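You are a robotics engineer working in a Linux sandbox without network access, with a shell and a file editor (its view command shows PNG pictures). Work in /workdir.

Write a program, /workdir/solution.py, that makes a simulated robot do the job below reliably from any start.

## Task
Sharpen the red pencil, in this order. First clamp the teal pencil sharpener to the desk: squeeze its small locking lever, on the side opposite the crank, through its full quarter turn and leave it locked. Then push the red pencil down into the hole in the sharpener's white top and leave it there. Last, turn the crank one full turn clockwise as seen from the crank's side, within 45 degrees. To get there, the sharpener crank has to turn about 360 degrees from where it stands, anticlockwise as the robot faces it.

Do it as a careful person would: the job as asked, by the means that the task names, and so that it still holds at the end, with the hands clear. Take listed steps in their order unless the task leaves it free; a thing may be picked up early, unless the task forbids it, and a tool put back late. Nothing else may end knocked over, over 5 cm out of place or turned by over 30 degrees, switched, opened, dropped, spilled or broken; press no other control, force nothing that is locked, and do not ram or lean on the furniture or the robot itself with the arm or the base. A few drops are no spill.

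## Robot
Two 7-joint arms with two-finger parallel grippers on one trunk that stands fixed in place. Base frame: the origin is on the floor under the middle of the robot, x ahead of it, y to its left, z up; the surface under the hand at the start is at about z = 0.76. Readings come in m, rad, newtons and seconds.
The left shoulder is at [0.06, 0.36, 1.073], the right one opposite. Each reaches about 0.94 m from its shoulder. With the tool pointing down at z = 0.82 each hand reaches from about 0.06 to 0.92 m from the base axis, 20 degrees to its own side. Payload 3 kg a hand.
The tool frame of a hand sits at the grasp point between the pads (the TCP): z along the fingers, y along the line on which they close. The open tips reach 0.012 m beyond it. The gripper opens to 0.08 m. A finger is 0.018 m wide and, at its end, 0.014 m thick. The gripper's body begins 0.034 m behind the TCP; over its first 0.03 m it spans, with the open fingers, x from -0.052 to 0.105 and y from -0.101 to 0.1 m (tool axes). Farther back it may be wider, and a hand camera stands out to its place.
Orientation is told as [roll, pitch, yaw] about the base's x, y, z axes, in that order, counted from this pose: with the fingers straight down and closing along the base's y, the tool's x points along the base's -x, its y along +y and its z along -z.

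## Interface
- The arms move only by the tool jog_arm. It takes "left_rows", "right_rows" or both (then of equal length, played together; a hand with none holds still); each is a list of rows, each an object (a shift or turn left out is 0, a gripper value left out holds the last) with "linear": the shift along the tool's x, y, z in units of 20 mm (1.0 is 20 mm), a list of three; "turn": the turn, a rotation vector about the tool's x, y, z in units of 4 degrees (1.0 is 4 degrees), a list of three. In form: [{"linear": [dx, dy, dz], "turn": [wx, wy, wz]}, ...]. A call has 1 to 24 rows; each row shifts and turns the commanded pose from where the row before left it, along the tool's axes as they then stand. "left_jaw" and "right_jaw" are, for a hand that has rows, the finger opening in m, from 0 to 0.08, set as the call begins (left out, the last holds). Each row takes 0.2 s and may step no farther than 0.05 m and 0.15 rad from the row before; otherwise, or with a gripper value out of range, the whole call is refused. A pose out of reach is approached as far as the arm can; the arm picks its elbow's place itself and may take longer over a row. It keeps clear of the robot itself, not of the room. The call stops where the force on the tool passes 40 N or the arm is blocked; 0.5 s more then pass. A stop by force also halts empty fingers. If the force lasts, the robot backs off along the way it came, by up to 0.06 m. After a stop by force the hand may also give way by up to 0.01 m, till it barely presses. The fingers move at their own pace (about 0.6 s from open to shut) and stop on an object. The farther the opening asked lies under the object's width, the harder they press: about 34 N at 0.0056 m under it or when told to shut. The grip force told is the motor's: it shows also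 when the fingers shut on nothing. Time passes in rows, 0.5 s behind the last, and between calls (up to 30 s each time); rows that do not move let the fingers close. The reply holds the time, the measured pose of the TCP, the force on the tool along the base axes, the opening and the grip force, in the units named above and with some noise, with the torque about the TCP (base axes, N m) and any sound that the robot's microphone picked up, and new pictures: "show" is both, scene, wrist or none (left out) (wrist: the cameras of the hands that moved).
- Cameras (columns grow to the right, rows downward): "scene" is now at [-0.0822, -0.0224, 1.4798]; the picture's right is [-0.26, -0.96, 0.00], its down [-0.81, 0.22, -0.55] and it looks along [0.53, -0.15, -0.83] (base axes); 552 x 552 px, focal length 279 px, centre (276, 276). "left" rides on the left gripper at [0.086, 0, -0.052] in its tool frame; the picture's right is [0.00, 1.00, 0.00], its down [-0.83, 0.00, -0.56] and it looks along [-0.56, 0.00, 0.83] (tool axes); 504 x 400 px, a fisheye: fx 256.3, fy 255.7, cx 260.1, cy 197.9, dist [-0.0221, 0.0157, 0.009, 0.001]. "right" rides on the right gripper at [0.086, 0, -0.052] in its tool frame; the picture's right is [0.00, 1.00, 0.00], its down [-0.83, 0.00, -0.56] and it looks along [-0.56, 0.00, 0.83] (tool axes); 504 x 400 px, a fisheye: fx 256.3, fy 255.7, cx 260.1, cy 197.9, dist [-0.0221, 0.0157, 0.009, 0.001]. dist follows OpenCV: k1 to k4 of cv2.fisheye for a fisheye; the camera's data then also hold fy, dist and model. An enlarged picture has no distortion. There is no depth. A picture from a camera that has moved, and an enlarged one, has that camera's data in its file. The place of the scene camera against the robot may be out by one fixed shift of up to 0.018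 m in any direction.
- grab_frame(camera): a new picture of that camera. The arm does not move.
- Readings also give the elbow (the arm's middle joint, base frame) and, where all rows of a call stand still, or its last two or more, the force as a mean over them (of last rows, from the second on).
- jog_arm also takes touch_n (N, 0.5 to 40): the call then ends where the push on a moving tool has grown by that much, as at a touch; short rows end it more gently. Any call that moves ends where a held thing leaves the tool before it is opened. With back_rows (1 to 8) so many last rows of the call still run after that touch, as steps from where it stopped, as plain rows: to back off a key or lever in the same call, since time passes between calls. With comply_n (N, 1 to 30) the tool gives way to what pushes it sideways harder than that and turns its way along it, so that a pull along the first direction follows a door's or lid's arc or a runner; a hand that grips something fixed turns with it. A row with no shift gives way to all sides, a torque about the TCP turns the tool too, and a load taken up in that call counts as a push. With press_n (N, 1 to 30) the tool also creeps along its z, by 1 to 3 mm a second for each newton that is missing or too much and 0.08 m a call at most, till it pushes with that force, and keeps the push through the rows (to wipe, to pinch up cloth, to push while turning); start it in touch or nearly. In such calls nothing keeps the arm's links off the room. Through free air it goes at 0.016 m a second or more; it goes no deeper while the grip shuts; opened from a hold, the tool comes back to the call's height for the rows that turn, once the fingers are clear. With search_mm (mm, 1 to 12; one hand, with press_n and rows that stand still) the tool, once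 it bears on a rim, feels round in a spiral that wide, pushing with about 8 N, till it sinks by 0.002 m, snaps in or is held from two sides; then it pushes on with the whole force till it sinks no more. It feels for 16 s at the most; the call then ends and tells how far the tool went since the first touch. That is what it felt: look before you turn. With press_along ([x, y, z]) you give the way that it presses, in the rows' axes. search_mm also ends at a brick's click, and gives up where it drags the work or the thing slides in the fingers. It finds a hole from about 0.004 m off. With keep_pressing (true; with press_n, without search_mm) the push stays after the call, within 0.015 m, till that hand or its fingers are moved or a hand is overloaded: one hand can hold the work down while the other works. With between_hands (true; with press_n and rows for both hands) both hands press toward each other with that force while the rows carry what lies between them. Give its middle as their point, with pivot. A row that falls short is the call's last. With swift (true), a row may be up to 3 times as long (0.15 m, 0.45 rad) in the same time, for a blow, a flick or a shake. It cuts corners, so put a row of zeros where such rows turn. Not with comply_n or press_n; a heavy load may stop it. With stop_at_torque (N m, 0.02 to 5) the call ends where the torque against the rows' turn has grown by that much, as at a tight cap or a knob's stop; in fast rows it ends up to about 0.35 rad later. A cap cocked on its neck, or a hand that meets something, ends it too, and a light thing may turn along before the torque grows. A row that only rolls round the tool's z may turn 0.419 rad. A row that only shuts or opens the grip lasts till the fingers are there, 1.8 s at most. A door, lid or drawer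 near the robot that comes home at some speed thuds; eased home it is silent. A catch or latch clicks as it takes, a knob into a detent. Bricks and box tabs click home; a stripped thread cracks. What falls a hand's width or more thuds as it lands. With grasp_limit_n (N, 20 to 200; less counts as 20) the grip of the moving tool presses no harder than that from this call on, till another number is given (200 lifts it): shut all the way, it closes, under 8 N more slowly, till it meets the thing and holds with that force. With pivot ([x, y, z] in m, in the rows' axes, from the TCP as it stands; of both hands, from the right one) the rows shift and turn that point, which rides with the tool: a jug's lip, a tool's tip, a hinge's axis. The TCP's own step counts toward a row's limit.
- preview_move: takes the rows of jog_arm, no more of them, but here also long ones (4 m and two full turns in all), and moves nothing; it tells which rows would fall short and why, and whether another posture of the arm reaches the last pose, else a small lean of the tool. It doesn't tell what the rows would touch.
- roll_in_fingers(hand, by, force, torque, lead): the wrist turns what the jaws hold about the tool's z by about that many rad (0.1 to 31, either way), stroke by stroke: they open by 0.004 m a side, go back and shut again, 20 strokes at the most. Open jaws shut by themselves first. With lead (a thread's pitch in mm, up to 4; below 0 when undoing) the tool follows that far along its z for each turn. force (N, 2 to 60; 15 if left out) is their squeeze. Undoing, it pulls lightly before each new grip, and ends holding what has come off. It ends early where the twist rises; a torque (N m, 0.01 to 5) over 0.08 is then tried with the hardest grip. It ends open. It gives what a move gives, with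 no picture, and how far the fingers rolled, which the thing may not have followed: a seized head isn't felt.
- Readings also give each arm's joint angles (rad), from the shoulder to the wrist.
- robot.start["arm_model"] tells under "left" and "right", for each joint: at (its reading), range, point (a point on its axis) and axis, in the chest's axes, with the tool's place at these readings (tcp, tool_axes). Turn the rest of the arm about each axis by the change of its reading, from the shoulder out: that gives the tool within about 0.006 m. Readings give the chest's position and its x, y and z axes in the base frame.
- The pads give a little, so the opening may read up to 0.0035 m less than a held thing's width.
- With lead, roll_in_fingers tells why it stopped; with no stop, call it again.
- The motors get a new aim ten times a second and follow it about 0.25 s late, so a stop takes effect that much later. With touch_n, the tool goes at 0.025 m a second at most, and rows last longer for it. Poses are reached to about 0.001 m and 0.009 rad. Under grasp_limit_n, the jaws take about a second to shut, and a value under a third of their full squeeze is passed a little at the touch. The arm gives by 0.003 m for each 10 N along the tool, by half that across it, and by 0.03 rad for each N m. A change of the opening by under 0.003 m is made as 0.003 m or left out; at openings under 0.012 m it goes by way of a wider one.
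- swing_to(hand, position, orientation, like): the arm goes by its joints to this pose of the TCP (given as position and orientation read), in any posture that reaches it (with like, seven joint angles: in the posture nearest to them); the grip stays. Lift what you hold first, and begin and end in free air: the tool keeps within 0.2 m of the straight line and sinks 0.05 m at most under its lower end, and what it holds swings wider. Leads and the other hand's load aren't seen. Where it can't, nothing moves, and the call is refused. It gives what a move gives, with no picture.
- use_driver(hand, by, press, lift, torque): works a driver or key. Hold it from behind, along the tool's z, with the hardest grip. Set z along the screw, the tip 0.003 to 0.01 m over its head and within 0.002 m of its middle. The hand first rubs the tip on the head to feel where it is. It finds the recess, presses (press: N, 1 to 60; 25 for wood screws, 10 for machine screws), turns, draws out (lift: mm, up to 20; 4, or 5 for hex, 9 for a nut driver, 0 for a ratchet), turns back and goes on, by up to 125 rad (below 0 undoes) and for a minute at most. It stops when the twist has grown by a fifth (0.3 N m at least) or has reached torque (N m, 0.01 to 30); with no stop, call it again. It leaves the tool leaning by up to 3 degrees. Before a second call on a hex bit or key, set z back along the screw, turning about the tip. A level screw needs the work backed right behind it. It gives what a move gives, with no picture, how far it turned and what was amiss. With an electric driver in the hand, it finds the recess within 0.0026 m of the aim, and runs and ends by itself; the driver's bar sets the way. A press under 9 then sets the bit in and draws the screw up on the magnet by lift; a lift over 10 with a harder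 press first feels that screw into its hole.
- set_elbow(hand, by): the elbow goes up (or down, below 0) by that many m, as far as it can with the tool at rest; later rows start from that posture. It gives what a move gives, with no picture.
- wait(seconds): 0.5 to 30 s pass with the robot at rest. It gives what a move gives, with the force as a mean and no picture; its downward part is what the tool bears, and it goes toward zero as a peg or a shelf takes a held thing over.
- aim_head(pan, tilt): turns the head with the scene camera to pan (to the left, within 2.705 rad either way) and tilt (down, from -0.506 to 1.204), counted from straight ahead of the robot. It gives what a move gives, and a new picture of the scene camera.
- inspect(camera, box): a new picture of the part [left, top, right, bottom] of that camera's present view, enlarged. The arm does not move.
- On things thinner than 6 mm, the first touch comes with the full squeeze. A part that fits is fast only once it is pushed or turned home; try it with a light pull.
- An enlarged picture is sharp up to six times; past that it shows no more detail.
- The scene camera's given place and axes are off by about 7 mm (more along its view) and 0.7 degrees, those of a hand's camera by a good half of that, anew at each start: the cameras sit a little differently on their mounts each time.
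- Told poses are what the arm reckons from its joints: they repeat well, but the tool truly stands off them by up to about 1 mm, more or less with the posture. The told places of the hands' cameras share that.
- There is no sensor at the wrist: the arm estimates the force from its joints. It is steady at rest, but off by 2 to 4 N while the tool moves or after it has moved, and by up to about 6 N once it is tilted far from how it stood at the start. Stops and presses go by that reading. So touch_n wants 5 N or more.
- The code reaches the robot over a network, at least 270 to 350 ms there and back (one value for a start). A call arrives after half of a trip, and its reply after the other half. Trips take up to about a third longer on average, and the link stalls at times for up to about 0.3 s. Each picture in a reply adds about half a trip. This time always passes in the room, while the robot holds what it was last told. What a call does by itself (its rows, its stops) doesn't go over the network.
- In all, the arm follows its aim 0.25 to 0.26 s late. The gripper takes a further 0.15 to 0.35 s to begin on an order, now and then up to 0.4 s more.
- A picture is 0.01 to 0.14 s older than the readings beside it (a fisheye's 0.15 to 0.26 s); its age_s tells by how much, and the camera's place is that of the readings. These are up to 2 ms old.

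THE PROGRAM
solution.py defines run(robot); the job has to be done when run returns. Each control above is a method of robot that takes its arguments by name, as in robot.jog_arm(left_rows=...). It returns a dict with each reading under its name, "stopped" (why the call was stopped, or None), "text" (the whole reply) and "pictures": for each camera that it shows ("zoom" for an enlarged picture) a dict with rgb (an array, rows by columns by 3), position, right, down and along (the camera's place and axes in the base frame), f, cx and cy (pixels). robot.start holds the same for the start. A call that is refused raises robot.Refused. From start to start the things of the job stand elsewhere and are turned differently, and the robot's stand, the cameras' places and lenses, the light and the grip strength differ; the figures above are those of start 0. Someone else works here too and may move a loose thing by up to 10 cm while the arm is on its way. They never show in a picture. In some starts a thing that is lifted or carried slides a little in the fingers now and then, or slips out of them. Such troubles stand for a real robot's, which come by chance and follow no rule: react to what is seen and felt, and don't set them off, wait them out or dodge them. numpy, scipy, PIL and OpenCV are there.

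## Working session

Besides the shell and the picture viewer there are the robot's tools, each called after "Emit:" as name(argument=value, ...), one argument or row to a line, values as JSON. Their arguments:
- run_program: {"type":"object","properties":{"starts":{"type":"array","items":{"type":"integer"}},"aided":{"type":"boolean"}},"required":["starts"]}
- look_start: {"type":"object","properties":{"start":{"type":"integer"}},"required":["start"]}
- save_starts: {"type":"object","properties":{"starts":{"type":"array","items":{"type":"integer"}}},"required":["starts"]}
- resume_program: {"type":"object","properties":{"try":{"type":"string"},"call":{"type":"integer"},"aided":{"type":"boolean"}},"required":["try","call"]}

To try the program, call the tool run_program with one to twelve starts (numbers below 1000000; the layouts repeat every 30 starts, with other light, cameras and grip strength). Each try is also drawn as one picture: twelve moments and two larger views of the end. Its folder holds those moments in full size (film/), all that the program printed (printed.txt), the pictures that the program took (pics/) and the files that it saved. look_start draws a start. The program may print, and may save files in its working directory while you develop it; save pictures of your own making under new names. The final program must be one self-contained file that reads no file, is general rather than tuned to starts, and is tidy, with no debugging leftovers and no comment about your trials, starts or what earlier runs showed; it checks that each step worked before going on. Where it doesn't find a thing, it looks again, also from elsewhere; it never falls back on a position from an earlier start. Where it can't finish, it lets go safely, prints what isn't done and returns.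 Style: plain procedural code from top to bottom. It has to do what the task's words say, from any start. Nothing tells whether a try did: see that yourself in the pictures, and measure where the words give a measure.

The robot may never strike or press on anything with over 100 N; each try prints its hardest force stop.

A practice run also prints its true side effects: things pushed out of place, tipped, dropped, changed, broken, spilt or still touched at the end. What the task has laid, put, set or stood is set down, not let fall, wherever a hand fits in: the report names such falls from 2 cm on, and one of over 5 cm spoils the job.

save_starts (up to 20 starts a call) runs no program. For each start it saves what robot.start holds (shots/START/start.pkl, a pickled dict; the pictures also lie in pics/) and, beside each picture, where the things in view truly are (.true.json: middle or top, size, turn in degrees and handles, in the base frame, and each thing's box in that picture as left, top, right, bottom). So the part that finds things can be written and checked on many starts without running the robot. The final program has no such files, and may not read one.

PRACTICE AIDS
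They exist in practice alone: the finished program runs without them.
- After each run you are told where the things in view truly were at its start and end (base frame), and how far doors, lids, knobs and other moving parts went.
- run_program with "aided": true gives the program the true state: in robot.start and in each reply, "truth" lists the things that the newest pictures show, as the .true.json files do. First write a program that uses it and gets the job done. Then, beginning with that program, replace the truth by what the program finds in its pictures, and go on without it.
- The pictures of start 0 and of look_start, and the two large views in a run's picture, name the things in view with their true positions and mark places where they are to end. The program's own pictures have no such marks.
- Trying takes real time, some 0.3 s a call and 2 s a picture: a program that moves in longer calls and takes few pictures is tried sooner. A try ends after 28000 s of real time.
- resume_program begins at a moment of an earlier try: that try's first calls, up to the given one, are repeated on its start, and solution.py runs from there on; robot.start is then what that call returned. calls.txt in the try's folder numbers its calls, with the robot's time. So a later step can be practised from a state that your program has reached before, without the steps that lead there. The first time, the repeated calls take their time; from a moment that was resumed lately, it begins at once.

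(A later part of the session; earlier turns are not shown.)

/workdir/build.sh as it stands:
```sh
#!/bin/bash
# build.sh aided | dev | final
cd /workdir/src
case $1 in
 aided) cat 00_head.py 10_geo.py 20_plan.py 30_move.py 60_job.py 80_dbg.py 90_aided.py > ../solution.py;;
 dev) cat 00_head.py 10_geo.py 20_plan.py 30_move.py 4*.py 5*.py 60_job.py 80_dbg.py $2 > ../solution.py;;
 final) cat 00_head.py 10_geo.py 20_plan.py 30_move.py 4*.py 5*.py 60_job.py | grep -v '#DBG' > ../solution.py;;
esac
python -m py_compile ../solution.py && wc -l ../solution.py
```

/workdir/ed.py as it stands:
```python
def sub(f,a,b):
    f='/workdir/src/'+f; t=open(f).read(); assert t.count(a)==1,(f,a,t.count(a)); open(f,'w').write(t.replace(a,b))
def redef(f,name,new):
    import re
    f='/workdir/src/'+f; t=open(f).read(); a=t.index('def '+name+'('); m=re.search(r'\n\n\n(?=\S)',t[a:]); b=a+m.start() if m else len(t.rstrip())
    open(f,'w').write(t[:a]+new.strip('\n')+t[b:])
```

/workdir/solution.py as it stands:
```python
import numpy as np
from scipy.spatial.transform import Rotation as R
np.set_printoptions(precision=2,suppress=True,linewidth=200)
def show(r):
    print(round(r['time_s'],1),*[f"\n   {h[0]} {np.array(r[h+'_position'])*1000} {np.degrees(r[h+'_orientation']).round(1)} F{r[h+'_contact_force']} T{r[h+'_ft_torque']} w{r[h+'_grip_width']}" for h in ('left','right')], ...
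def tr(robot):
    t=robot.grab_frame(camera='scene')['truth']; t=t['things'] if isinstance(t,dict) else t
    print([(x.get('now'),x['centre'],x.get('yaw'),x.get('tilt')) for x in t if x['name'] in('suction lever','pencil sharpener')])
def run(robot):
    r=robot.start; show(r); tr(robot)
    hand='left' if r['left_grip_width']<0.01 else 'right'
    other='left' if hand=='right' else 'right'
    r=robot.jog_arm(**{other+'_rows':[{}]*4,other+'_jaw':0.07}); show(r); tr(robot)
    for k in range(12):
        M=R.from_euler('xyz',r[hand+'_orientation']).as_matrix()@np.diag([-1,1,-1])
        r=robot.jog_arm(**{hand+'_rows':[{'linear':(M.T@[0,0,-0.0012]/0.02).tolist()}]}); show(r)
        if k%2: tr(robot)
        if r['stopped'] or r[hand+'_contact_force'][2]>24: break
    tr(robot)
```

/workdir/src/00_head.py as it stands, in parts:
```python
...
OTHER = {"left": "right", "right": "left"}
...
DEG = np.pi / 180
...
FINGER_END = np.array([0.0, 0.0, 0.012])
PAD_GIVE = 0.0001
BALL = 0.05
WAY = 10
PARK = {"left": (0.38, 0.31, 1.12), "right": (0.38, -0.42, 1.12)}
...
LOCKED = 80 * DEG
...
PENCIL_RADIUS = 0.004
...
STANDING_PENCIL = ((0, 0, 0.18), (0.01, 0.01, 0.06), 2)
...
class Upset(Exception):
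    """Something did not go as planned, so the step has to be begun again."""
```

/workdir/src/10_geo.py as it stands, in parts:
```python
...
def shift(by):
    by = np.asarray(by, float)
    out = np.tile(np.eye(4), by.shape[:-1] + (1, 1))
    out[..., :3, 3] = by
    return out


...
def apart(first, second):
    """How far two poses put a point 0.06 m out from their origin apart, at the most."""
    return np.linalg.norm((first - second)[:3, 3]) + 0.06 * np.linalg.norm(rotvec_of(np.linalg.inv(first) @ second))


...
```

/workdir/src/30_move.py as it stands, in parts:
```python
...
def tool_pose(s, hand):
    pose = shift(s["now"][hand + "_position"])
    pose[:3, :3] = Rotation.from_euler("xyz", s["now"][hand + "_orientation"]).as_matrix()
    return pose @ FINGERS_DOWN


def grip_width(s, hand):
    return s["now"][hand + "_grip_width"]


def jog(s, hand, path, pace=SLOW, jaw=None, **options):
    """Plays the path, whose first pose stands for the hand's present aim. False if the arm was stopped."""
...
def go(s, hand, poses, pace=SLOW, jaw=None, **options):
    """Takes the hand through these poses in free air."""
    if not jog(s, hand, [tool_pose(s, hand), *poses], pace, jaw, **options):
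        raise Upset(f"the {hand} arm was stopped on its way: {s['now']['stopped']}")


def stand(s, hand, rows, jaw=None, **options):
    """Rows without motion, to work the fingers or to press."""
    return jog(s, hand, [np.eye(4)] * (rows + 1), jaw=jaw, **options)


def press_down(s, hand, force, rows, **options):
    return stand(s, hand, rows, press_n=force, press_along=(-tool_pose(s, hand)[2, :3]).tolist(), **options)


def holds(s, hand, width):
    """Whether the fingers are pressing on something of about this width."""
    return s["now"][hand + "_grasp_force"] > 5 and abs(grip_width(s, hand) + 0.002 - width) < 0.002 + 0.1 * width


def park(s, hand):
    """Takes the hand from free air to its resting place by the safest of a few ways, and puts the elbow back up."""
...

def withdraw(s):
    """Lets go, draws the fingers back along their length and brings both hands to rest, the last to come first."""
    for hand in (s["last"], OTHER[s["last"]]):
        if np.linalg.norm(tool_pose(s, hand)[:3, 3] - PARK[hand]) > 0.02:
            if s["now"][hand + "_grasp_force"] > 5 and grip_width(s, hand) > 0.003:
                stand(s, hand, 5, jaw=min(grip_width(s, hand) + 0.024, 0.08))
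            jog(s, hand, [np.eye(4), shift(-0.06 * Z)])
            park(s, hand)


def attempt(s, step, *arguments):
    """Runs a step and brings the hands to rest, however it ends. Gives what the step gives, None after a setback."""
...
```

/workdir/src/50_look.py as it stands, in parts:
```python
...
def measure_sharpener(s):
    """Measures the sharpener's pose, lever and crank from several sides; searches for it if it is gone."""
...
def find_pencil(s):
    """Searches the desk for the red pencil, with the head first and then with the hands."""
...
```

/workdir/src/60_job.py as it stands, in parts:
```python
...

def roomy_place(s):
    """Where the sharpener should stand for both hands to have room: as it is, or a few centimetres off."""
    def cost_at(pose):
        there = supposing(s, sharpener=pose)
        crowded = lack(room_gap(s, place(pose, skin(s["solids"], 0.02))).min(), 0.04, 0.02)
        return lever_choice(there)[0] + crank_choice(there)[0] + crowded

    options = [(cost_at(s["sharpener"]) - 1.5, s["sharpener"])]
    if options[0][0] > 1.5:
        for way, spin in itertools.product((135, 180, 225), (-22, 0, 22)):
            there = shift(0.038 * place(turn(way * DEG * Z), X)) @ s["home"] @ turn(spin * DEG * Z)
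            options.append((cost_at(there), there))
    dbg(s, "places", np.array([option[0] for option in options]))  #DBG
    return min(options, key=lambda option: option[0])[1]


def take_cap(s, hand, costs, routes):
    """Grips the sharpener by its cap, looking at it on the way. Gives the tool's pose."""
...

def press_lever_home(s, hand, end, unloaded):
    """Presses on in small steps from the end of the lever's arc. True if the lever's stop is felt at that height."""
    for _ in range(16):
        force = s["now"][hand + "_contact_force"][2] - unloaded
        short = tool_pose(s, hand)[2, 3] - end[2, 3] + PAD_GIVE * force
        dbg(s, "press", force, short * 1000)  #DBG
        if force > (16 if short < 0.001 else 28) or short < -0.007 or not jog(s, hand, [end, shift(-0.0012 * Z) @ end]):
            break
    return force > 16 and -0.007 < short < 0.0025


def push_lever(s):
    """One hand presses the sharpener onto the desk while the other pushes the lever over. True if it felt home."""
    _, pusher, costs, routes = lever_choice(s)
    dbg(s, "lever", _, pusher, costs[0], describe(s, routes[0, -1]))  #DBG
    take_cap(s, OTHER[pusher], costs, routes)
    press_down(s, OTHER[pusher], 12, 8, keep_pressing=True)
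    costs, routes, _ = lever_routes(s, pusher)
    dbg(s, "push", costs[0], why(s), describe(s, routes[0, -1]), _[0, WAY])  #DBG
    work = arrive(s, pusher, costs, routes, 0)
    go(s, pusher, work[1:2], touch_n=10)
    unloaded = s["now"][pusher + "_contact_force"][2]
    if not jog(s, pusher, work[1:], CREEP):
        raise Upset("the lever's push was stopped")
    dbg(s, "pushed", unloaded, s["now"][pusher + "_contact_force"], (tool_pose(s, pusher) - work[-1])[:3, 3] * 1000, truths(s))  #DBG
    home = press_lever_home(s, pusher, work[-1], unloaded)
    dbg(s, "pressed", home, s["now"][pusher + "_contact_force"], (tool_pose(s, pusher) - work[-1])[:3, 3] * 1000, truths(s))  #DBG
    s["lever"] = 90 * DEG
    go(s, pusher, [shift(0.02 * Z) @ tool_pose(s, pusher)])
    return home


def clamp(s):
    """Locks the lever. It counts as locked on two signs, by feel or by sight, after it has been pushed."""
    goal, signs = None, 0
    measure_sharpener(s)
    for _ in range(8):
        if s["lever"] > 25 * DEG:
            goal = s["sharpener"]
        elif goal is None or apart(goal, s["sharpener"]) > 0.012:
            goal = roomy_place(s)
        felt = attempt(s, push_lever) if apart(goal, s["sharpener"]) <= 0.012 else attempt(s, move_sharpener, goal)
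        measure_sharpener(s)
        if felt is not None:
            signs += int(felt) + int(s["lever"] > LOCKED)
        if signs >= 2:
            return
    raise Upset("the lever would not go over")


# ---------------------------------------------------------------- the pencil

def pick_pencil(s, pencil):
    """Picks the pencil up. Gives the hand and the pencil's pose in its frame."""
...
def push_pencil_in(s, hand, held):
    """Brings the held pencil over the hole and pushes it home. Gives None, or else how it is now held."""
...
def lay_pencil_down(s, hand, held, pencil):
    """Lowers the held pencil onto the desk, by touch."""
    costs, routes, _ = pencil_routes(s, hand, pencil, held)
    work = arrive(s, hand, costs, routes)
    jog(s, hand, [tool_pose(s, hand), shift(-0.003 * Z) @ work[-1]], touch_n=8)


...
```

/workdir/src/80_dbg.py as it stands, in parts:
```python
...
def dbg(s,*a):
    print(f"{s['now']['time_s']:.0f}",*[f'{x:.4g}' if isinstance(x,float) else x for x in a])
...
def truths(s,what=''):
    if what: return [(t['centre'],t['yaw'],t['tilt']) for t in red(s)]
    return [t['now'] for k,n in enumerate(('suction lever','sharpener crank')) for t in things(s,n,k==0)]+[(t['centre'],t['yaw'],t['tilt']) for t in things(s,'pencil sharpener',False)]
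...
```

Emit:
resume_program(
  try="018_start14",
  call=101,
  aided=true,
)

```text
start 14: the program ran to its end; ended at 244 s after 22 calls; force stops 0; side effects: sharpener is still touched; sharpener lever is still touched; picture: runs/023_start14/film.png
truly, at the start (base frame, m): suction lever middle [0.668, 0.003, 0.803], turned to 0.0 degrees (shut 0.0, open 90.0); coloured pencil middle [0.288, -0.11, 0.763], turned -114.0 degrees; sharpener hole top [0.625, 0.016, 0.845], turned -107.0 degrees; sharpener crank middle [0.575, 0.031, 0.851], turned to 0.0 degrees (shut 0.0, open 360.0); pencil sharpener middle [0.625, 0.016, 0.82], turned -107.0 degrees; scribbled card middle [0.6, 0.26, 0.76], its own corners [[0.544, 0.309, 0.76], [0.583, 0.188, 0.76], [0.656, 0.211, 0.76], [0.617, 0.332, 0.76]], 100% lying open; dial middle [0.74, -0.16, 0.808], turned to 0.0 degrees (shut 0.0, open 355.0); the mystery of the old mill cover middle [0.462, 0.468, 0.804], turned to -0.0 degrees (shut 0.0, open 178.0); rubber stamp middle [0.67, -0.27, 0.799], turned -78.0 degrees; paperback book middle [0.462, 0.468, 0.799], turned -49.0 degrees; shavings tray middle [0.628, 0.027, 0.789], turned -107.0 degrees; hattie and the kite cover middle [0.46, 0.466, 0.794], turned to -0.0 degrees (shut 0.0, open 178.0); paperback book middle [0.46, 0.466, 0.787], turned -49.0 degrees; paperback book middle [0.46, 0.466, 0.778], turned -49.0 degrees; puzzle club cover middle [0.459, 0.465, 0.775], turned to -0.0 degrees (shut 0.0, open 178.0); reading timer middle [0.74, -0.16, 0.777], turned -90.0 degrees
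truly, at the end (base frame, m): coloured pencil middle [0.288, -0.11, 0.763], turned -114.0 degrees; sharpener hole top [0.588, 0.024, 0.845], turned -83.0 degrees; sharpener crank middle [0.536, 0.018, 0.851], turned to 0.0 degrees (shut 0.0, open 360.0); pencil sharpener middle [0.588, 0.024, 0.82], turned -83.0 degrees; shavings tray middle [0.586, 0.035, 0.789], turned -83.0 degrees; scribbled card middle [0.6, 0.26, 0.76], its own corners [[0.544, 0.309, 0.76], [0.583, 0.188, 0.76], [0.656, 0.211, 0.76], [0.617, 0.332, 0.76]], 100% lying open; dial middle [0.74, -0.16, 0.808], turned to 0.0 degrees (shut 0.0, open 355.0); reading timer middle [0.74, -0.16, 0.777], turned -90.0 degrees; desk lamp middle [0.865, 0.025, 0.988], turned -20.0 degrees; rubber stamp middle [0.67, -0.27, 0.799], turned -78.0 degrees; sponge middle [0.86, -0.18, 0.776]; reading record card middle [0.56, -0.345, 0.76], turned -90.0 degrees; house drawing middle [0.77, 0.44, 0.76], its own corners [[0.696, 0.545, 0.76], [0.696, 0.335, 0.76], [0.844, 0.335, 0.761], [0.844, 0.545, 0.76]], 100% lying open; desk lamp cord middle [0.95, 0.328, 0.771]; ink pad middle [0.734, -0.37, 0.767], turned 0.0 degrees; paperback book middle [0.46, 0.466, 0.787], turned -49.0 degrees
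truly, parts that move: suction lever turns from 0 (shut) to 90 (open) degrees: 0 at the start, 0 to 90 on the way, 90 at the end; sharpener crank turns from 0 (shut) to 360 (open) degrees: 0 at the start, 0 to 0 on the way, 0 at the end; dial turns from 0 (shut) to 355 (open) degrees: 0 at the start, 0 to 0 on the way, 0 at the end; the mystery of the old mill cover turns from 0 (shut) to 178 (open) degrees: -0 at the start, -0 to -0 on the way, -0 at the end; hattie and the kite cover turns from 0 (shut) to 178 (open) degrees: -0 at the start, -0 to -0 on the way, -0 at the end; puzzle club cover turns from 0 (shut) to 178 (open) degrees: -0 at the start, -0 to -0 on the way, -0 at the end; the lilac summer cover turns from 0 (shut) to 178 (open) degrees: -0 at the start, -0 to -0 on the way, -0 at the end; winding key turns from 0 (shut) to 1440 (open) degrees: -0 at the start, -0 to -0 on the way, -0 at the end
 None), (None, [0.588, 0.024, 0.82], -83.0, 0)]
231.7 
   l [642.9  58.1 801.3] [ 23.5 -29.6 173. ] F[-2.9, -5.7, 6.3] T[-0.05, -0.3, -0.13] w0.0 
   r [587.5  23.2 854.1] [  0.4 -30.    5.3] F[0.5, 6.0, 1.9] T[-0.06, 0.38, 0.16] w0.0715 None
232.7 
   l [643.1  58.7 800. ] [ 23.5 -29.7 173.1] F[-3.4, -5.2, 7.6] T[-0.03, -0.22, -0.09] w0.0 
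   r [587.5  23.2 854.1] [  0.4 -30.    5.3] F[0.5, 5.8, 1.9] T[-0.05, 0.39, 0.16] w0.0715 None
[(90.0, [0.629, 0.05, 0.782], None, None), (None, [0.588, 0.024, 0.82], -83.0, 0)]
234.1 
   l [643.   58.7 799.7] [ 23.4 -29.7 173.1] F[-4.5, -4.9, 9.5] T[-0.01, -0.19, -0.07] w0.0 
   r [587.5  23.2 854.1] [  0.4 -30.    5.3] F[0.6, 6.1, 1.7] T[-0.07, 0.38, 0.15] w0.0715 None
235.2 
   l [642.9  58.7 799.5] [ 23.4 -29.7 173.1] F[-5.3, -4.6, 11.6] T[0.0, -0.17, -0.07] w0.0 
   r [587.4  23.2 854.2] [  0.4 -30.    5.3] F[0.5, 5.7, 1.8] T[-0.04, 0.38, 0.17] w0.0715 None
[(90.0, [0.629, 0.05, 0.782], None, None), (None, [0.588, 0.024, 0.82], -83.0, 0)]
236.6 
   l [642.4  58.5 799. ] [ 23.4 -29.7 173.1] F[-6.3, -4.1, 13.8] T[0.03, -0.14, -0.07] w0.0 
   r [587.4  23.2 854.2] [  0.4 -30.1   5.3] F[0.6, 6.1, 1.8] T[-0.07, 0.39, 0.15] w0.0715 None
237.6 
   l [642.9  58.6 798.5] [ 23.4 -29.7 173.1] F[-6.6, -3.2, 15.0] T[-0.07, -0.02, -0.07] w0.0 
   r [587.4  23.2 854.2] [  0.4 -30.1   5.3] F[0.5, 6.0, 1.6] T[-0.07, 0.38, 0.15] w0.0715 None
[(90.0, [0.629, 0.05, 0.782], None, None), (None, [0.588, 0.024, 0.82], -83.0, 0)]
239.1 
   l [643.4  58.7 798.4] [ 23.4 -29.7 173.1] F[-7.2, -2.9, 15.9] T[-0.06, 0.0, -0.06] w0.0 
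   r [587.4  23.2 854.4] [  0.4 -30.    5.3] F[0.5, 5.9, 1.9] T[-0.07, 0.38, 0.15] w0.0715 None
240.1 
   l [643.5  58.7 798.2] [ 23.4 -29.7 173.1] F[-7.9, -2.5, 18.2] T[-0.04, 0.0, -0.05] w0.0 
   r [587.5  23.2 854.5] [  0.4 -30.1   5.3] F[0.4, 5.7, 1.9] T[-0.06, 0.38, 0.14] w0.0715 None
[(90.0, [0.63, 0.05, 0.782], None, None), (None, [0.588, 0.024, 0.82], -83.0, 0)]
241.6 
   l [643.9  58.8 797.9] [ 23.4 -29.7 173.1] F[-7.9, -2.3, 19.8] T[-0.03, 0.03, -0.05] w0.0 
   r [587.5  23.2 854.5] [  0.4 -30.1   5.3] F[0.6, 5.6, 1.6] T[-0.06, 0.37, 0.15] w0.0712 None
242.6 
   l [643.6  58.8 797.8] [ 23.4 -29.7 173.1] F[-7.3, -2.2, 22.1] T[-0.03, 0.02, -0.05] w0.0 
   r [587.4  23.2 854.5] [  0.4 -30.1   5.3] F[0.7, 5.6, 2.0] T[-0.07, 0.41, 0.15] w0.0712 None
[(90.0, [0.63, 0.05, 0.782], None, None), (None, [0.588, 0.024, 0.82], -83.0, 0)]
[(90.0, [0.63, 0.05, 0.782], None, None), (None, [0.588, 0.024, 0.82], -83.0, 0)]
```

```bash
cd /workdir && cat > e1.py <<'EOF'
from ed import *
sub('00_head.py','PAD_GIVE = 0.0001\n','')
redef('60_job.py','press_lever_home','''
def press_lever_home(s, hand, end, unloaded):
    """Presses on in small steps from the end of the lever's arc. True if the lever's stop is felt at that height.

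    The other hand lets go for the last few degrees, so as not to strain against the suction foot as it takes hold.
    """
    for _ in range(20):
        force, short = s["now"][hand + "_contact_force"][2] - unloaded, tool_pose(s, hand)[2, 3] - end[2, 3]
        dbg(s, "press", force, short * 1000)  #DBG
        if short < 0.0055:
            let_go(s, OTHER[hand])
        if force > (20 if short < 0.0015 else 28) or short < -0.007 or not jog(s, hand, [end, shift(-0.0012 * Z) @ end]):
            break
    return force > 20 and -0.007 < short < 0.002
''')
sub('60_job.py','''    take_cap(s, OTHER[pusher], costs, routes)
    press_down(s, OTHER[pusher], 12, 8, keep_pressing=True)
''','''    if s["lever"] < LOCKED:
        take_cap(s, OTHER[pusher], costs, routes)
        press_down(s, OTHER[pusher], 12, 8, keep_pressing=True)
''')
sub('60_job.py','''    dbg(s, "pushed", unloaded, s["now"][pusher + "_contact_force"], (tool_pose(s, pusher) - work[-1])[:3, 3] * 1000, truths(s))  #DBG''',
'''    dbg(s, "pushed", unloaded, s["now"][pusher + "_contact_force"], (tool_pose(s, pusher) - work[-1])[:3, 3] * 1000)  #DBG''')
redef('30_move.py','withdraw','''
def let_go(s, hand):
    """Opens the fingers, if they hold something."""
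    if s["now"][hand + "_grasp_force"] > 5 and grip_width(s, hand) > 0.003:
        stand(s, hand, 5, jaw=min(grip_width(s, hand) + 0.024, 0.08))


def withdraw(s):
    """Lets go, draws the fingers back along their length and brings both hands to rest, the last to come first."""
    hands = s["last"], OTHER[s["last"]]
    for hand in hands:
        let_go(s, hand)
    for hand, _ in itertools.product(hands, range(3)):
        if np.linalg.norm(tool_pose(s, hand)[:3, 3] - PARK[hand]) > 0.02:
            with contextlib.suppress(Upset):
                jog(s, hand, [np.eye(4), shift(-0.06 * Z)])
                park(s, hand)
''')
EOF
python e1.py && ./build.sh dev && grep -n "home" src/*.py
```

```text
1340 ../solution.py
src/50_look.py:16:            s["home"] = s["sharpener"]
src/60_job.py:13:            there = shift(0.038 * place(turn(way * DEG * Z), X)) @ s["home"] @ turn(spin * DEG * Z)
src/60_job.py:49:def press_lever_home(s, hand, end, unloaded):
src/60_job.py:65:    """One hand presses the sharpener onto the desk while the other pushes the lever over. True if it felt home."""
src/60_job.py:79:    home = press_lever_home(s, pusher, work[-1], unloaded)
src/60_job.py:80:    dbg(s, "pressed", home, s["now"][pusher + "_contact_force"], (tool_pose(s, pusher) - work[-1])[:3, 3] * 1000, truths(s))  #DBG
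src/60_job.py:83:    return home
src/60_job.py:132:    """Brings the held pencil over the hole and pushes it home. Gives None, or else how it is now held."""
src/92_clamp.py:11:    s['room']=true_room(G-off); measure_sharpener(s); s['home']=s['sharpener']
```

```bash
cd /workdir && cat > e1.py <<'EOF'
from ed import *
sub('50_look.py','''            s["home"] = s["sharpener"]\n''','')
sub('60_job.py','def roomy_place(s):\n    """Where the sharpener should stand for both hands to have room: as it is, or a few centimetres off."""',
 'def roomy_place(s, home):\n    """Where the sharpener should stand for both hands to have room: as it is, or a few centimetres off its home."""')
sub('60_job.py','@ s["home"] @','@ home @')
redef('60_job.py','clamp','''
def clamp(s):
    """Locks the lever. It counts as locked on two signs, by feel or by sight, after it has been pushed."""
    measure_sharpener(s)
    home, goal, signs = s["sharpener"], None, 0
    for _ in range(8):
        if s["lever"] > 25 * DEG:
            goal = s["sharpener"]
        elif goal is None or apart(goal, s["sharpener"]) > 0.012:
            goal = roomy_place(s, home)
        felt = attempt(s, push_lever) if apart(goal, s["sharpener"]) <= 0.012 else attempt(s, move_sharpener, goal)
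        left_at = s["sharpener"]
        measure_sharpener(s)
        if apart(left_at, s["sharpener"]) > 0.025:
            home = s["sharpener"]
        if felt is not None:
            signs += int(felt) + int(s["lever"] > LOCKED)
        if signs >= 2:
            return
    raise Upset("the lever would not go over")
''')
EOF
python e1.py && ./build.sh dev && sed -n 1,40p src/80_dbg.py | grep -n "def " ; grep -n "def measured\|def pencil_error\|def held_error" src/*.py; ls src; cat runs/018_start1/solution.py | grep -n "def measured"
```

```text
1342 ../solution.py
2:def dbg(s,*a):
4:def why(s):
6:def describe(s,T):
8:def things(s,name,fresh=True):
14:def red(s,fresh=True):
16:def truths(s,what=''):
19:def keep(s,picture):
24:def sounds(s,reply):
00_head.py
10_geo.py
20_plan.py
30_move.py
40_see.py
42_sharp.py
44_map.py
46_pencil.py
50_look.py
60_job.py
80_dbg.py
90_aided.py
91_collect.py
92_clamp.py
1326:def measured(s,q):
```

```bash
cd /workdir && sed -n '1322,$p' runs/018_start1/solution.py; cat src/91_collect.py | head -40; ls *.py
```

```text
dbg_list=[]
def sounds(s,reply):
    for l in reply['text'].split('\n'):
        if any(w in l.lower() for w in('sound','click','thud','heard')): print('   ',reply['time_s'],l)
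def measured(s,q):
    t=things(s,'sharpener hole') or things(s,'pencil sharpener',False); e=''
    if t:
        T=shift([*t[0].get('top',t[0].get('centre'))[:2],.76])@turn((t[0]['yaw']-90)*DEG*Z)
        e=np.r_[(s['sharpener']-T)[:2,3]*1000,np.degrees(rotvec_of(np.linalg.inv(T)@s['sharpener'])[2])]
    dbg(s,'measured',s['sharpener'][:2,3]*1000,'err',e,'lever',s['lever']/DEG,'crank',s['crank']/DEG,'q',np.array(q),truths(s)[:2],np.r_[s['offsets']['left'],s['offsets']['right']]*1000)
def pencil_error(s,P):
    if P is None: return None
    t=red(s)
    if not t: return P[:2,3]*1000
    T=shift([*t[0]['centre'][:2],.764])@turn(t[0]['yaw']*DEG*Z); D=np.linalg.inv(T)@P
    return np.r_[D[:2,3]*1000,np.degrees(rotvec_of(D)[2])]
def held_error(s,P):
    t=red(s); tilt=np.degrees(np.arccos(np.clip(-P[2,0],-1,1)))
    if not t: return np.r_[P[:3,3]*1000,tilt]
    return np.r_[(P[:3,3]-t[0]['centre'])*1000,tilt,90-t[0]['tilt']]
def clamp(s):
    import pickle
    pickle.dump({k:v for k,v in s['robot'].start.items() if k!='pictures'},open('start.pkl','wb'))
    s['tag']='scene'; shoot(s,'scene')
    for hand in SIDE:
        s['tag']='map'
        for y in (0.3,0.06) if hand=='left' else (-0.36,-0.12):
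            T=shift((0.54,y,1.2))@leaning([0],[-22],[0])[0]
            go(s,hand,travel(hand,tool_pose(s,hand),T,4),FAST,0.08)
            for d in [(0,0,0),0.04*CAMERA_AXES[0],-0.03*CAMERA_AXES[0],0.035*CAMERA_AXES[1]]:
                go(s,hand,[T@shift(d)]*2,FAST); shoot(s,hand)
        park(s,hand)
    t=things(s,'sharpener hole',None)[0]; s['sharpener']=shift([*t['top'][:2],0.76])@turn((t['yaw']-90)*DEG*Z)
    t=red(s,None)[0]; s['pencil']=shift([*t['centre'][:2],0.764])@turn(t['yaw']*DEG*Z)
    target=place(s['sharpener'],(0,0,0.07))+np.random.randn(3)*[.008,.008,0]
    for hand in SIDE:
        s['tag']='sharp'
        for az in (80,45,5):
            azs=-SIDE[hand]*(az+np.array([0,-12,12,-24]))
            poses=look_poses(target,azs,[45,35],[0.3,0.26])
            ok=look_from(s,hand,poses,np.arange(len(poses))*0.03); dbg(s,hand,az,ok,why(s))
            if ok: shoot(s,hand,target)
        if hand=='left':
            s['tag']='pencil'
            for f in (-1,1):
                if look_from(s,hand,(shift(0.1*Z)@pick_pose(s['pencil'],f))[None]): shoot(s,hand); break
            go(s,hand,[shift(0.1*Z)@tool_pose(s,hand)],FAST)
        park(s,hand)
    raise Upset('end')
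an0.py
an1.py
an2.py
an3.py
an4.py
dat.py
e1.py
ed.py
ld.py
lib0.py
meas.py
meas2.py
mont.py
mp.py
prof.py
solution.py
t1.py
t2.py
t3.py
t4.py
t5.py
t6.py
t7.py
t8.py
t9.py
tab.py
zm.py
```

```bash
cd /workdir && sed -n '1326,$p' runs/018_start1/solution.py > /tmp/x.py && echo >> src/80_dbg.py && cat /tmp/x.py >> src/80_dbg.py && cat > e1.py <<'EOF'
from ed import *
redef('60_job.py','fetch_pencil','''
def fetch_pencil(s):
    """Finds the pencil, picks it up and pushes it in. If it won't go in, it is laid back where it was."""
    pencil = find_pencil(s)
    s.setdefault("pencil place", pencil)
    hand, held = pick_pencil(s, pencil)
    try:
        held = push_pencil_in(s, hand, held)
    finally:
        if held is not None and holds(s, hand, 2 * PENCIL_RADIUS):
            go(s, hand, [shift(0.04 * Z) @ tool_pose(s, hand)])
            lay_pencil_down(s, hand, held, s["pencil place"])
    s["solids"] = s["solids"] + [STANDING_PENCIL]
''')
EOF
python e1.py && ./build.sh dev && python - <<'EOF'
import ast,builtins
def check(src):
    t=ast.parse(src); defined=set(dir(builtins))
    for n in ast.walk(t):
        if isinstance(n,(ast.FunctionDef,ast.ClassDef)): defined.add(n.name)
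        elif isinstance(n,ast.Name) and isinstance(n.ctx,ast.Store): defined.add(n.id)
        elif isinstance(n,ast.arg): defined.add(n.arg)
        elif isinstance(n,(ast.Import,ast.ImportFrom)): defined|={a.asname or a.name for a in n.names}
        elif isinstance(n,ast.ExceptHandler): defined.add(n.name)
    used={n.id for n in ast.walk(t) if isinstance(n,ast.Name) and isinstance(n.ctx,ast.Load)}
    print('undefined',used-defined,'unused',defined-used-set(dir(builtins)))
check(open('solution.py').read())
EOF
```

```text
1360 ../solution.py
undefined set() unused {'run'}
```

Emit:
run_program(
  starts=[90,91,96,103,111,117,93,95],
  aided=true,
)

```text
start 90: the program ran to its end; ended at 577 s after 278 calls; force stops 0; side effects: none; picture: runs/024_start90/film.png
truly, at the start (base frame, m): suction lever middle [0.575, -0.057, 0.803], turned to 0.0 degrees (shut 0.0, open 90.0); coloured pencil middle [0.407, 0.075, 0.763], turned -155.0 degrees; sharpener hole top [0.617, -0.072, 0.845], turned 71.0 degrees; sharpener crank middle [0.666, -0.089, 0.851], turned to 0.0 degrees (shut 0.0, open 360.0); pencil sharpener middle [0.617, -0.072, 0.82], turned 71.0 degrees; reading record card middle [0.56, -0.345, 0.76], turned -90.0 degrees; scribbled card middle [0.6, 0.26, 0.76], its own corners [[0.544, 0.309, 0.76], [0.583, 0.188, 0.76], [0.656, 0.211, 0.76], [0.617, 0.332, 0.76]], 100% lying open; rubber stamp middle [0.67, -0.27, 0.799], turned -78.0 degrees; shavings tray middle [0.613, -0.082, 0.789], turned 71.0 degrees; notepad middle [0.56, -0.49, 0.764], turned -88.0 degrees; coloured pencil middle [0.45, -0.451, 0.763], turned 90.0 degrees; desk lamp middle [0.865, 0.025, 0.988], turned -20.0 degrees; music box lid middle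 [0.699, -0.6, 0.85], turned to -0.0 degrees (shut 0.0, open 100.0); coin middle [0.68, -0.46, 0.761], turned 0.0 degrees; winding key middle [0.628, -0.6, 0.796], turned to -0.0 degrees (shut 0.0, open 1440.0); ink pad middle [0.734, -0.37, 0.767], turned 0.0 degrees
truly, at the end (base frame, m): suction lever middle [0.536, -0.098, 0.782], turned to 90.0 degrees (shut 0.0, open 90.0); coloured pencil middle [0.576, -0.077, 0.919], turned 39.0 degrees; sharpener hole top [0.58, -0.074, 0.845], turned 94.0 degrees; sharpener crank middle [0.632, -0.074, 0.85], turned to 349.6 degrees (shut 0.0, open 360.0); the mystery of the old mill cover middle [0.462, 0.468, 0.804], turned to -0.0 degrees (shut 0.0, open 178.0); coloured pencil middle [0.45, -0.451, 0.763], turned 90.0 degrees; coloured pencil middle [0.38, -0.501, 0.763], turned 90.0 degrees; paperback book middle [0.462, 0.468, 0.799], turned -49.0 degrees; hattie and the kite cover middle [0.46, 0.466, 0.794], turned to -0.0 degrees (shut 0.0, open 178.0); tied bunch of flowers middle [0.326, 0.658, 0.993], turned 0.0 degrees; paperback book middle [0.46, 0.466, 0.787], turned -49.0 degrees; paperback book middle [0.46, 0.466, 0.778], turned -49.0 degrees; puzzle club cover middle [0.459, 0.465, 0.775], turned to -0.0 degrees (shut 0.0, open 178.0); paperback book middle [0.459, 0.465, 0.772], turned -48.0 degrees; the lilac summer cover middle [0.458, 0.464, 0.769], turned to -0.0 degrees (shut 0.0, open 178.0); paperback book middle [0.457, 0.464, 0.764], turned -49.0 degrees
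truly, parts that move: suction lever turns from 0 (shut) to 90 (open) degrees: 0 at the start, 0 to 90 on the way, 90 at the end; sharpener crank turns from 0 (shut) to 360 (open) degrees: 0 at the start, -1.8 to 349.8 on the way, 349.6 at the end; music box lid turns from 0 (shut) to 100 (open) degrees: -0 at the start, -0 to -0 on the way, -0 at the end; winding key turns from 0 (shut) to 1440 (open) degrees: -0 at the start, -0 to -0 on the way, -0 at the end; the mystery of the old mill cover turns from 0 (shut) to 178 (open) degrees: -0 at the start, -0 to -0 on the way, -0 at the end; hattie and the kite cover turns from 0 (shut) to 178 (open) degrees: -0 at the start, -0 to -0 on the way, -0 at the end; puzzle club cover turns from 0 (shut) to 178 (open) degrees: -0 at the start, -0 to -0 on the way, -0 at the end; the lilac summer cover turns from 0 (shut) to 178 (open) degrees: -0 at the start, -0 to -0 on the way, -0 at the end
scene 0.6358049 [-2.26 -7.63 -1.36] 114 113.5
405 stands [-0.09 -0.83 -3.07] 0.1101 [([0.577, -0.079, 0.918], 62.0, 84)]
405 crank right False 0.153 
415 arrived right [ 0.66  0.75 -0.15  1.41 -0.3   1.27 -2.53] [-0.67 -0.42  0.54]
423 stroke z[-0.05 -0.45 -0.89] yaw-176 0.001414  0.0129 0.0129 [-0.7, -4.6, 0.9] [90.0, 27.0, ([0.58, -0.074, 0.82], 93.0, 0)]
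432 stroke z[-0.05 -0.34 -0.94] yaw-176 0.06975  0.0129 0.0129 [0.8, 0.3, 2.6] [90.0, 58.5, ([0.58, -0.074, 0.82], 93.0, 0)]
441 stroke z[-0.05 -0.27 -0.96] yaw-176 0.3622  0.0129 0.0129 [-2.1, 0.6, 2.9] [90.0, 88.0, ([0.58, -0.074, 0.82], 93.0, 0)]
452 stroke z[-0.29 -0.01 -0.96] yaw-176 1.297 shpB0.2 roomB0.7 0.0133 0.0133 [-0.5, 0.6, 3.1] [90.0, 116.5, ([0.58, -0.074, 0.82], 93.0, 0)]
462 stroke z[-0.29 -0.07 -0.95] yaw-176 1.499 shpB0.6 desk0.3 roomB0.2 0.0133 0.0133 [1.8, 5.2, 1.9] [90.0, 141.7, ([0.58, -0.074, 0.82], 93.0, 0)]
471 stroke z[-0.41 -0.17 -0.9 ] yaw-176 0.6894 shpB0.2 desk0.2 room0.2 0.0133 0.0133 [2.6, 6.2, -0.1] [90.0, 175.3, ([0.58, -0.074, 0.82], 93.0, 0)]
480 stroke z[-0.41 -0.18 -0.89] yaw-176 0.8497 shpB0.4 room0.4 0.0133 0.0133 [-0.8, 3.9, -1.6] [90.0, 206.2, ([0.58, -0.074, 0.82], 93.0, 0)]
488 stroke z[-0.41 -0.08 -0.91] yaw-176 1.327 shpB0.3 room0.8 roomB0.2 0.0133 0.0133 [-0.1, 1.7, -1.8] [90.0, 235.4, ([0.58, -0.074, 0.82], 93.0, 0)]
498 stroke z[-0.41 -0.01 -0.91] yaw-176 1.407 shpB0.2 room0.5 roomB0.5 0.0133 0.0133 [0.3, 0.2, -1.0] [90.0, 265.5, ([0.58, -0.074, 0.82], 93.0, 0)]
507 stroke z[-0.29 -0.25 -0.92] yaw-176 1.292 shpB0.5 roomB0.6 0.0133 0.0133 [-2.3, 1.0, 0.4] [90.0, 295.0, ([0.58, -0.074, 0.82], 93.0, 0)]
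516 stroke z[-0.17 -0.55 -0.82] yaw-176 0.3789 shp0.2 0.0133 0.0133 [-0.3, -0.8, -0.1] [90.0, 323.9, ([0.58, -0.074, 0.82], 93.0, 0)]
525 stroke z[-0.05 -0.65 -0.76] yaw-176 0.09152  0.0133 0.0129 [-2.0, -3.6, 7.5] [90.0, 349.7, ([0.58, -0.074, 0.82], 94.0, 0)]
532 park right [4.28 7.03 0.39 6.85 0.93]
540 swing right [ 0.28 -0.81 -0.39  2.61 -0.28  1.31  0.08] [-0.15 -0.75 -0.03  2.61 -0.02  1.27 -0.16]
550 park left [0.01 0.06 0.11 0.27 0.22]
566 park right [0.08 0.07 0.18 0.89 0.4 ]
570 measured [580.34 -73.94] err [ 0.34  0.06 -0.91] lever 86.8 crank 351.6 q [0.73 0.75 0.78 0.69 0.76 0.78] [90.0, 349.6] [-1.46 -0.49 -1.08  0.54  3.75  1.13]
570 over hole scene 0.6372423 [-2.35 -7.89 -1.42] 111.5 111
570 stands [-0.05 -0.44 -3.19] 0.1076 [([0.576, -0.077, 0.919], 39.0, 87)]
Done: the sharpener is clamped, the pencil is in and the crank has made its turn.

start 91: the program ran to its end; ended at 519 s after 291 calls; force stops 0; side effects: none; picture: runs/024_start91/film.png
truly, at the start (base frame, m): suction lever middle [0.68, -0.117, 0.803], turned to 0.0 degrees (shut 0.0, open 90.0); coloured pencil middle [0.415, -0.289, 0.763], turned -111.0 degrees; sharpener hole top [0.636, -0.126, 0.845], turned -79.0 degrees; sharpener crank middle [0.585, -0.136, 0.851], turned to 0.0 degrees (shut 0.0, open 360.0); desk lamp middle [0.865, 0.025, 0.988], turned -20.0 degrees; coloured pencil middle [0.45, -0.451, 0.763], turned 90.0 degrees; pencil sharpener middle [0.636, -0.126, 0.82], turned -79.0 degrees; reading record card middle [0.56, -0.345, 0.76], turned -90.0 degrees; scribbled card middle [0.6, 0.26, 0.76], its own corners [[0.544, 0.309, 0.76], [0.583, 0.188, 0.76], [0.656, 0.211, 0.76], [0.617, 0.332, 0.76]], 100% lying open; notepad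 middle [0.56, -0.49, 0.764], turned -88.0 degrees; coloured pencil middle [0.38, -0.501, 0.763], turned 90.0 degrees; shavings tray middle [0.634, -0.115, 0.789], turned -79.0 degrees; rubber stamp middle [0.67, -0.27, 0.799], turned -78.0 degrees; dial middle [0.74, -0.16, 0.808], turned to 0.0 degrees (shut 0.0, open 355.0); music box lid middle [0.699, -0.6, 0.85], turned to -0.0 degrees (shut 0.0, open 100.0); felt board eraser middle [0.555, -0.61, 0.776], turned 8.0 degrees
truly, at the end (base frame, m): suction lever middle [0.651, -0.075, 0.803], turned to 0.0 degrees (shut 0.0, open 90.0); coloured pencil middle [0.415, -0.289, 0.763], turned -111.0 degrees; sharpener hole top [0.614, -0.099, 0.845], turned -56.0 degrees; sharpener crank middle [0.571, -0.128, 0.851], turned to 0.4 degrees (shut 0.0, open 360.0); the mystery of the old mill cover middle [0.462, 0.468, 0.804], turned to -0.0 degrees (shut 0.0, open 178.0); coloured pencil middle [0.45, -0.451, 0.763], turned 90.0 degrees; coloured pencil middle [0.38, -0.501, 0.763], turned 90.0 degrees; paperback book middle [0.462, 0.468, 0.799], turned -49.0 degrees; hattie and the kite cover middle [0.46, 0.466, 0.794], turned to -0.0 degrees (shut 0.0, open 178.0); tied bunch of flowers middle [0.326, 0.658, 0.993], turned 0.0 degrees; paperback book middle [0.46, 0.466, 0.787], turned -49.0 degrees; paperback book middle [0.46, 0.466, 0.778], turned -49.0 degrees; puzzle club cover middle [0.459, 0.465, 0.775], turned to -0.0 degrees (shut 0.0, open 178.0); paperback book middle [0.459, 0.465, 0.772], turned -48.0 degrees; the lilac summer cover middle [0.458, 0.464, 0.769], turned to -0.0 degrees (shut 0.0, open 178.0); paperback book middle [0.457, 0.464, 0.764], turned -49.0 degrees
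truly, parts that move: suction lever turns from 0 (shut) to 90 (open) degrees: 0 at the start, 0 to 0 on the way, 0 at the end; sharpener crank turns from 0 (shut) to 360 (open) degrees: 0 at the start, 0 to 0.4 on the way, 0.4 at the end; dial turns from 0 (shut) to 355 (open) degrees: 0 at the start, 0 to 0 on the way, 0 at the end; music box lid turns from 0 (shut) to 100 (open) degrees: -0 at the start, -0 to -0 on the way, -0 at the end; the mystery of the old mill cover turns from 0 (shut) to 178 (open) degrees: -0 at the start, -0 to -0 on the way, -0 at the end; hattie and the kite cover turns from 0 (shut) to 178 (open) degrees: -0 at the start, -0 to -0 on the way, -0 at the end; puzzle club cover turns from 0 (shut) to 178 (open) degrees: -0 at the start, -0 to -0 on the way, -0 at the end; the lilac summer cover turns from 0 (shut) to 178 (open) degrees: -0 at the start, -0 to -0 on the way, -0 at the end
6  0.   -0.97] yaw12
135 arrived left [ 0.54  0.72  0.27  1.48 -0.51  0.87  1.25] [-0.58 -0.07 -0.66]
135 stayed 0.6253658 [-0.08  0.18 -0.04]
138 stayed 0.5887094 [-0.34  0.13 -0.33]
143 cap 0.057 32.8
146 moved [5.6, -3.1, 8.0] [0.1, ([0.613, -0.099, 0.821], -57.0, 1)]
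152 park left [0.01 0.06 0.11 0.17 0.22]
166 park left [0.01 0.06 0.11 0.19 0.21]
172 swing left [ 0.67 -0.84 -0.42  2.62 -0.32  1.32  0.47] [ 0.2  -0.75 -0.04  2.62 -0.03  1.27  0.18]
183 park right [0.04 0.06 0.13 0.64 0.34]
187 swing right [ 0.27 -0.8  -0.37  2.6  -0.27  1.31  0.07] [-0.15 -0.75 -0.03  2.61 -0.02  1.27 -0.16]
188 measured [ 614.46 -100.08] err [ 0.46 -1.08 -0.68] lever 100 crank 0.8005 q [0.46 0.4  0.51 0.68 0.64 0.52] [0.4] [ 1.46  0.24  1.39 -3.38 -2.77 -2.95]
216 park left [0.01 0.06 0.11 0.16 0.21]
242 park right [0.01 0.06 0.11 0.16 0.2 ]
245 spot [ 616.12 -103.32] [-0.38  0.41  0.48  0.69  0.62  0.66]
260 park left [0.01 0.06 0.11 0.19 0.21]
276 park right [0.04 0.06 0.13 0.6  0.33]
279 measured [ 614.34 -100.01] err [ 0.34 -1.01 -1.  ] lever 100 crank 1.742 q [0.46 0.41 0.52 0.67 0.61 0.51] [0.0, 0.4] [ 1.6   0.05  0.66 -4.03 -2.69 -1.69]
307 park left [0.01 0.06 0.11 0.16 0.21]
332 park right [0.01 0.06 0.11 0.16 0.2 ]
335 spot [ 615.86 -103.32] [-0.26  0.39  0.5   0.7   0.62  0.65]
350 park left [0.01 0.06 0.11 0.19 0.21]
356 swing left [ 1.   -0.97 -0.64  2.58 -0.52  1.45  0.67] [ 0.25 -0.75 -0.07  2.62 -0.05  1.28  0.21]
367 park right [0.04 0.06 0.13 0.61 0.33]
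371 measured [ 614.35 -100.24] err [ 0.35 -1.24 -0.91] lever 100 crank 1.757 q [0.47 0.41 0.51 0.65 0.62 0.5 ] [0.0, 0.4] [ 1.84  0.2   0.6  -4.01 -2.83 -1.44]
398 park left [0.01 0.06 0.11 0.16 0.21]
422 park right [0.01 0.06 0.11 0.16 0.2 ]
426 spot [ 615.75 -103.39] [-0.32  0.4   0.51  0.67  0.63  0.66]
441 park left [0.01 0.06 0.11 0.19 0.21]
446 swing left [ 0.62 -0.81 -0.38  2.61 -0.28  1.32  0.43] [ 0.19 -0.75 -0.03  2.62 -0.02  1.27  0.18]
458 park right [0.04 0.06 0.13 0.61 0.33]
461 swing right [ 0.26 -0.8  -0.36  2.6  -0.26  1.31  0.07] [-0.15 -0.75 -0.03  2.61 -0.02  1.27 -0.17]
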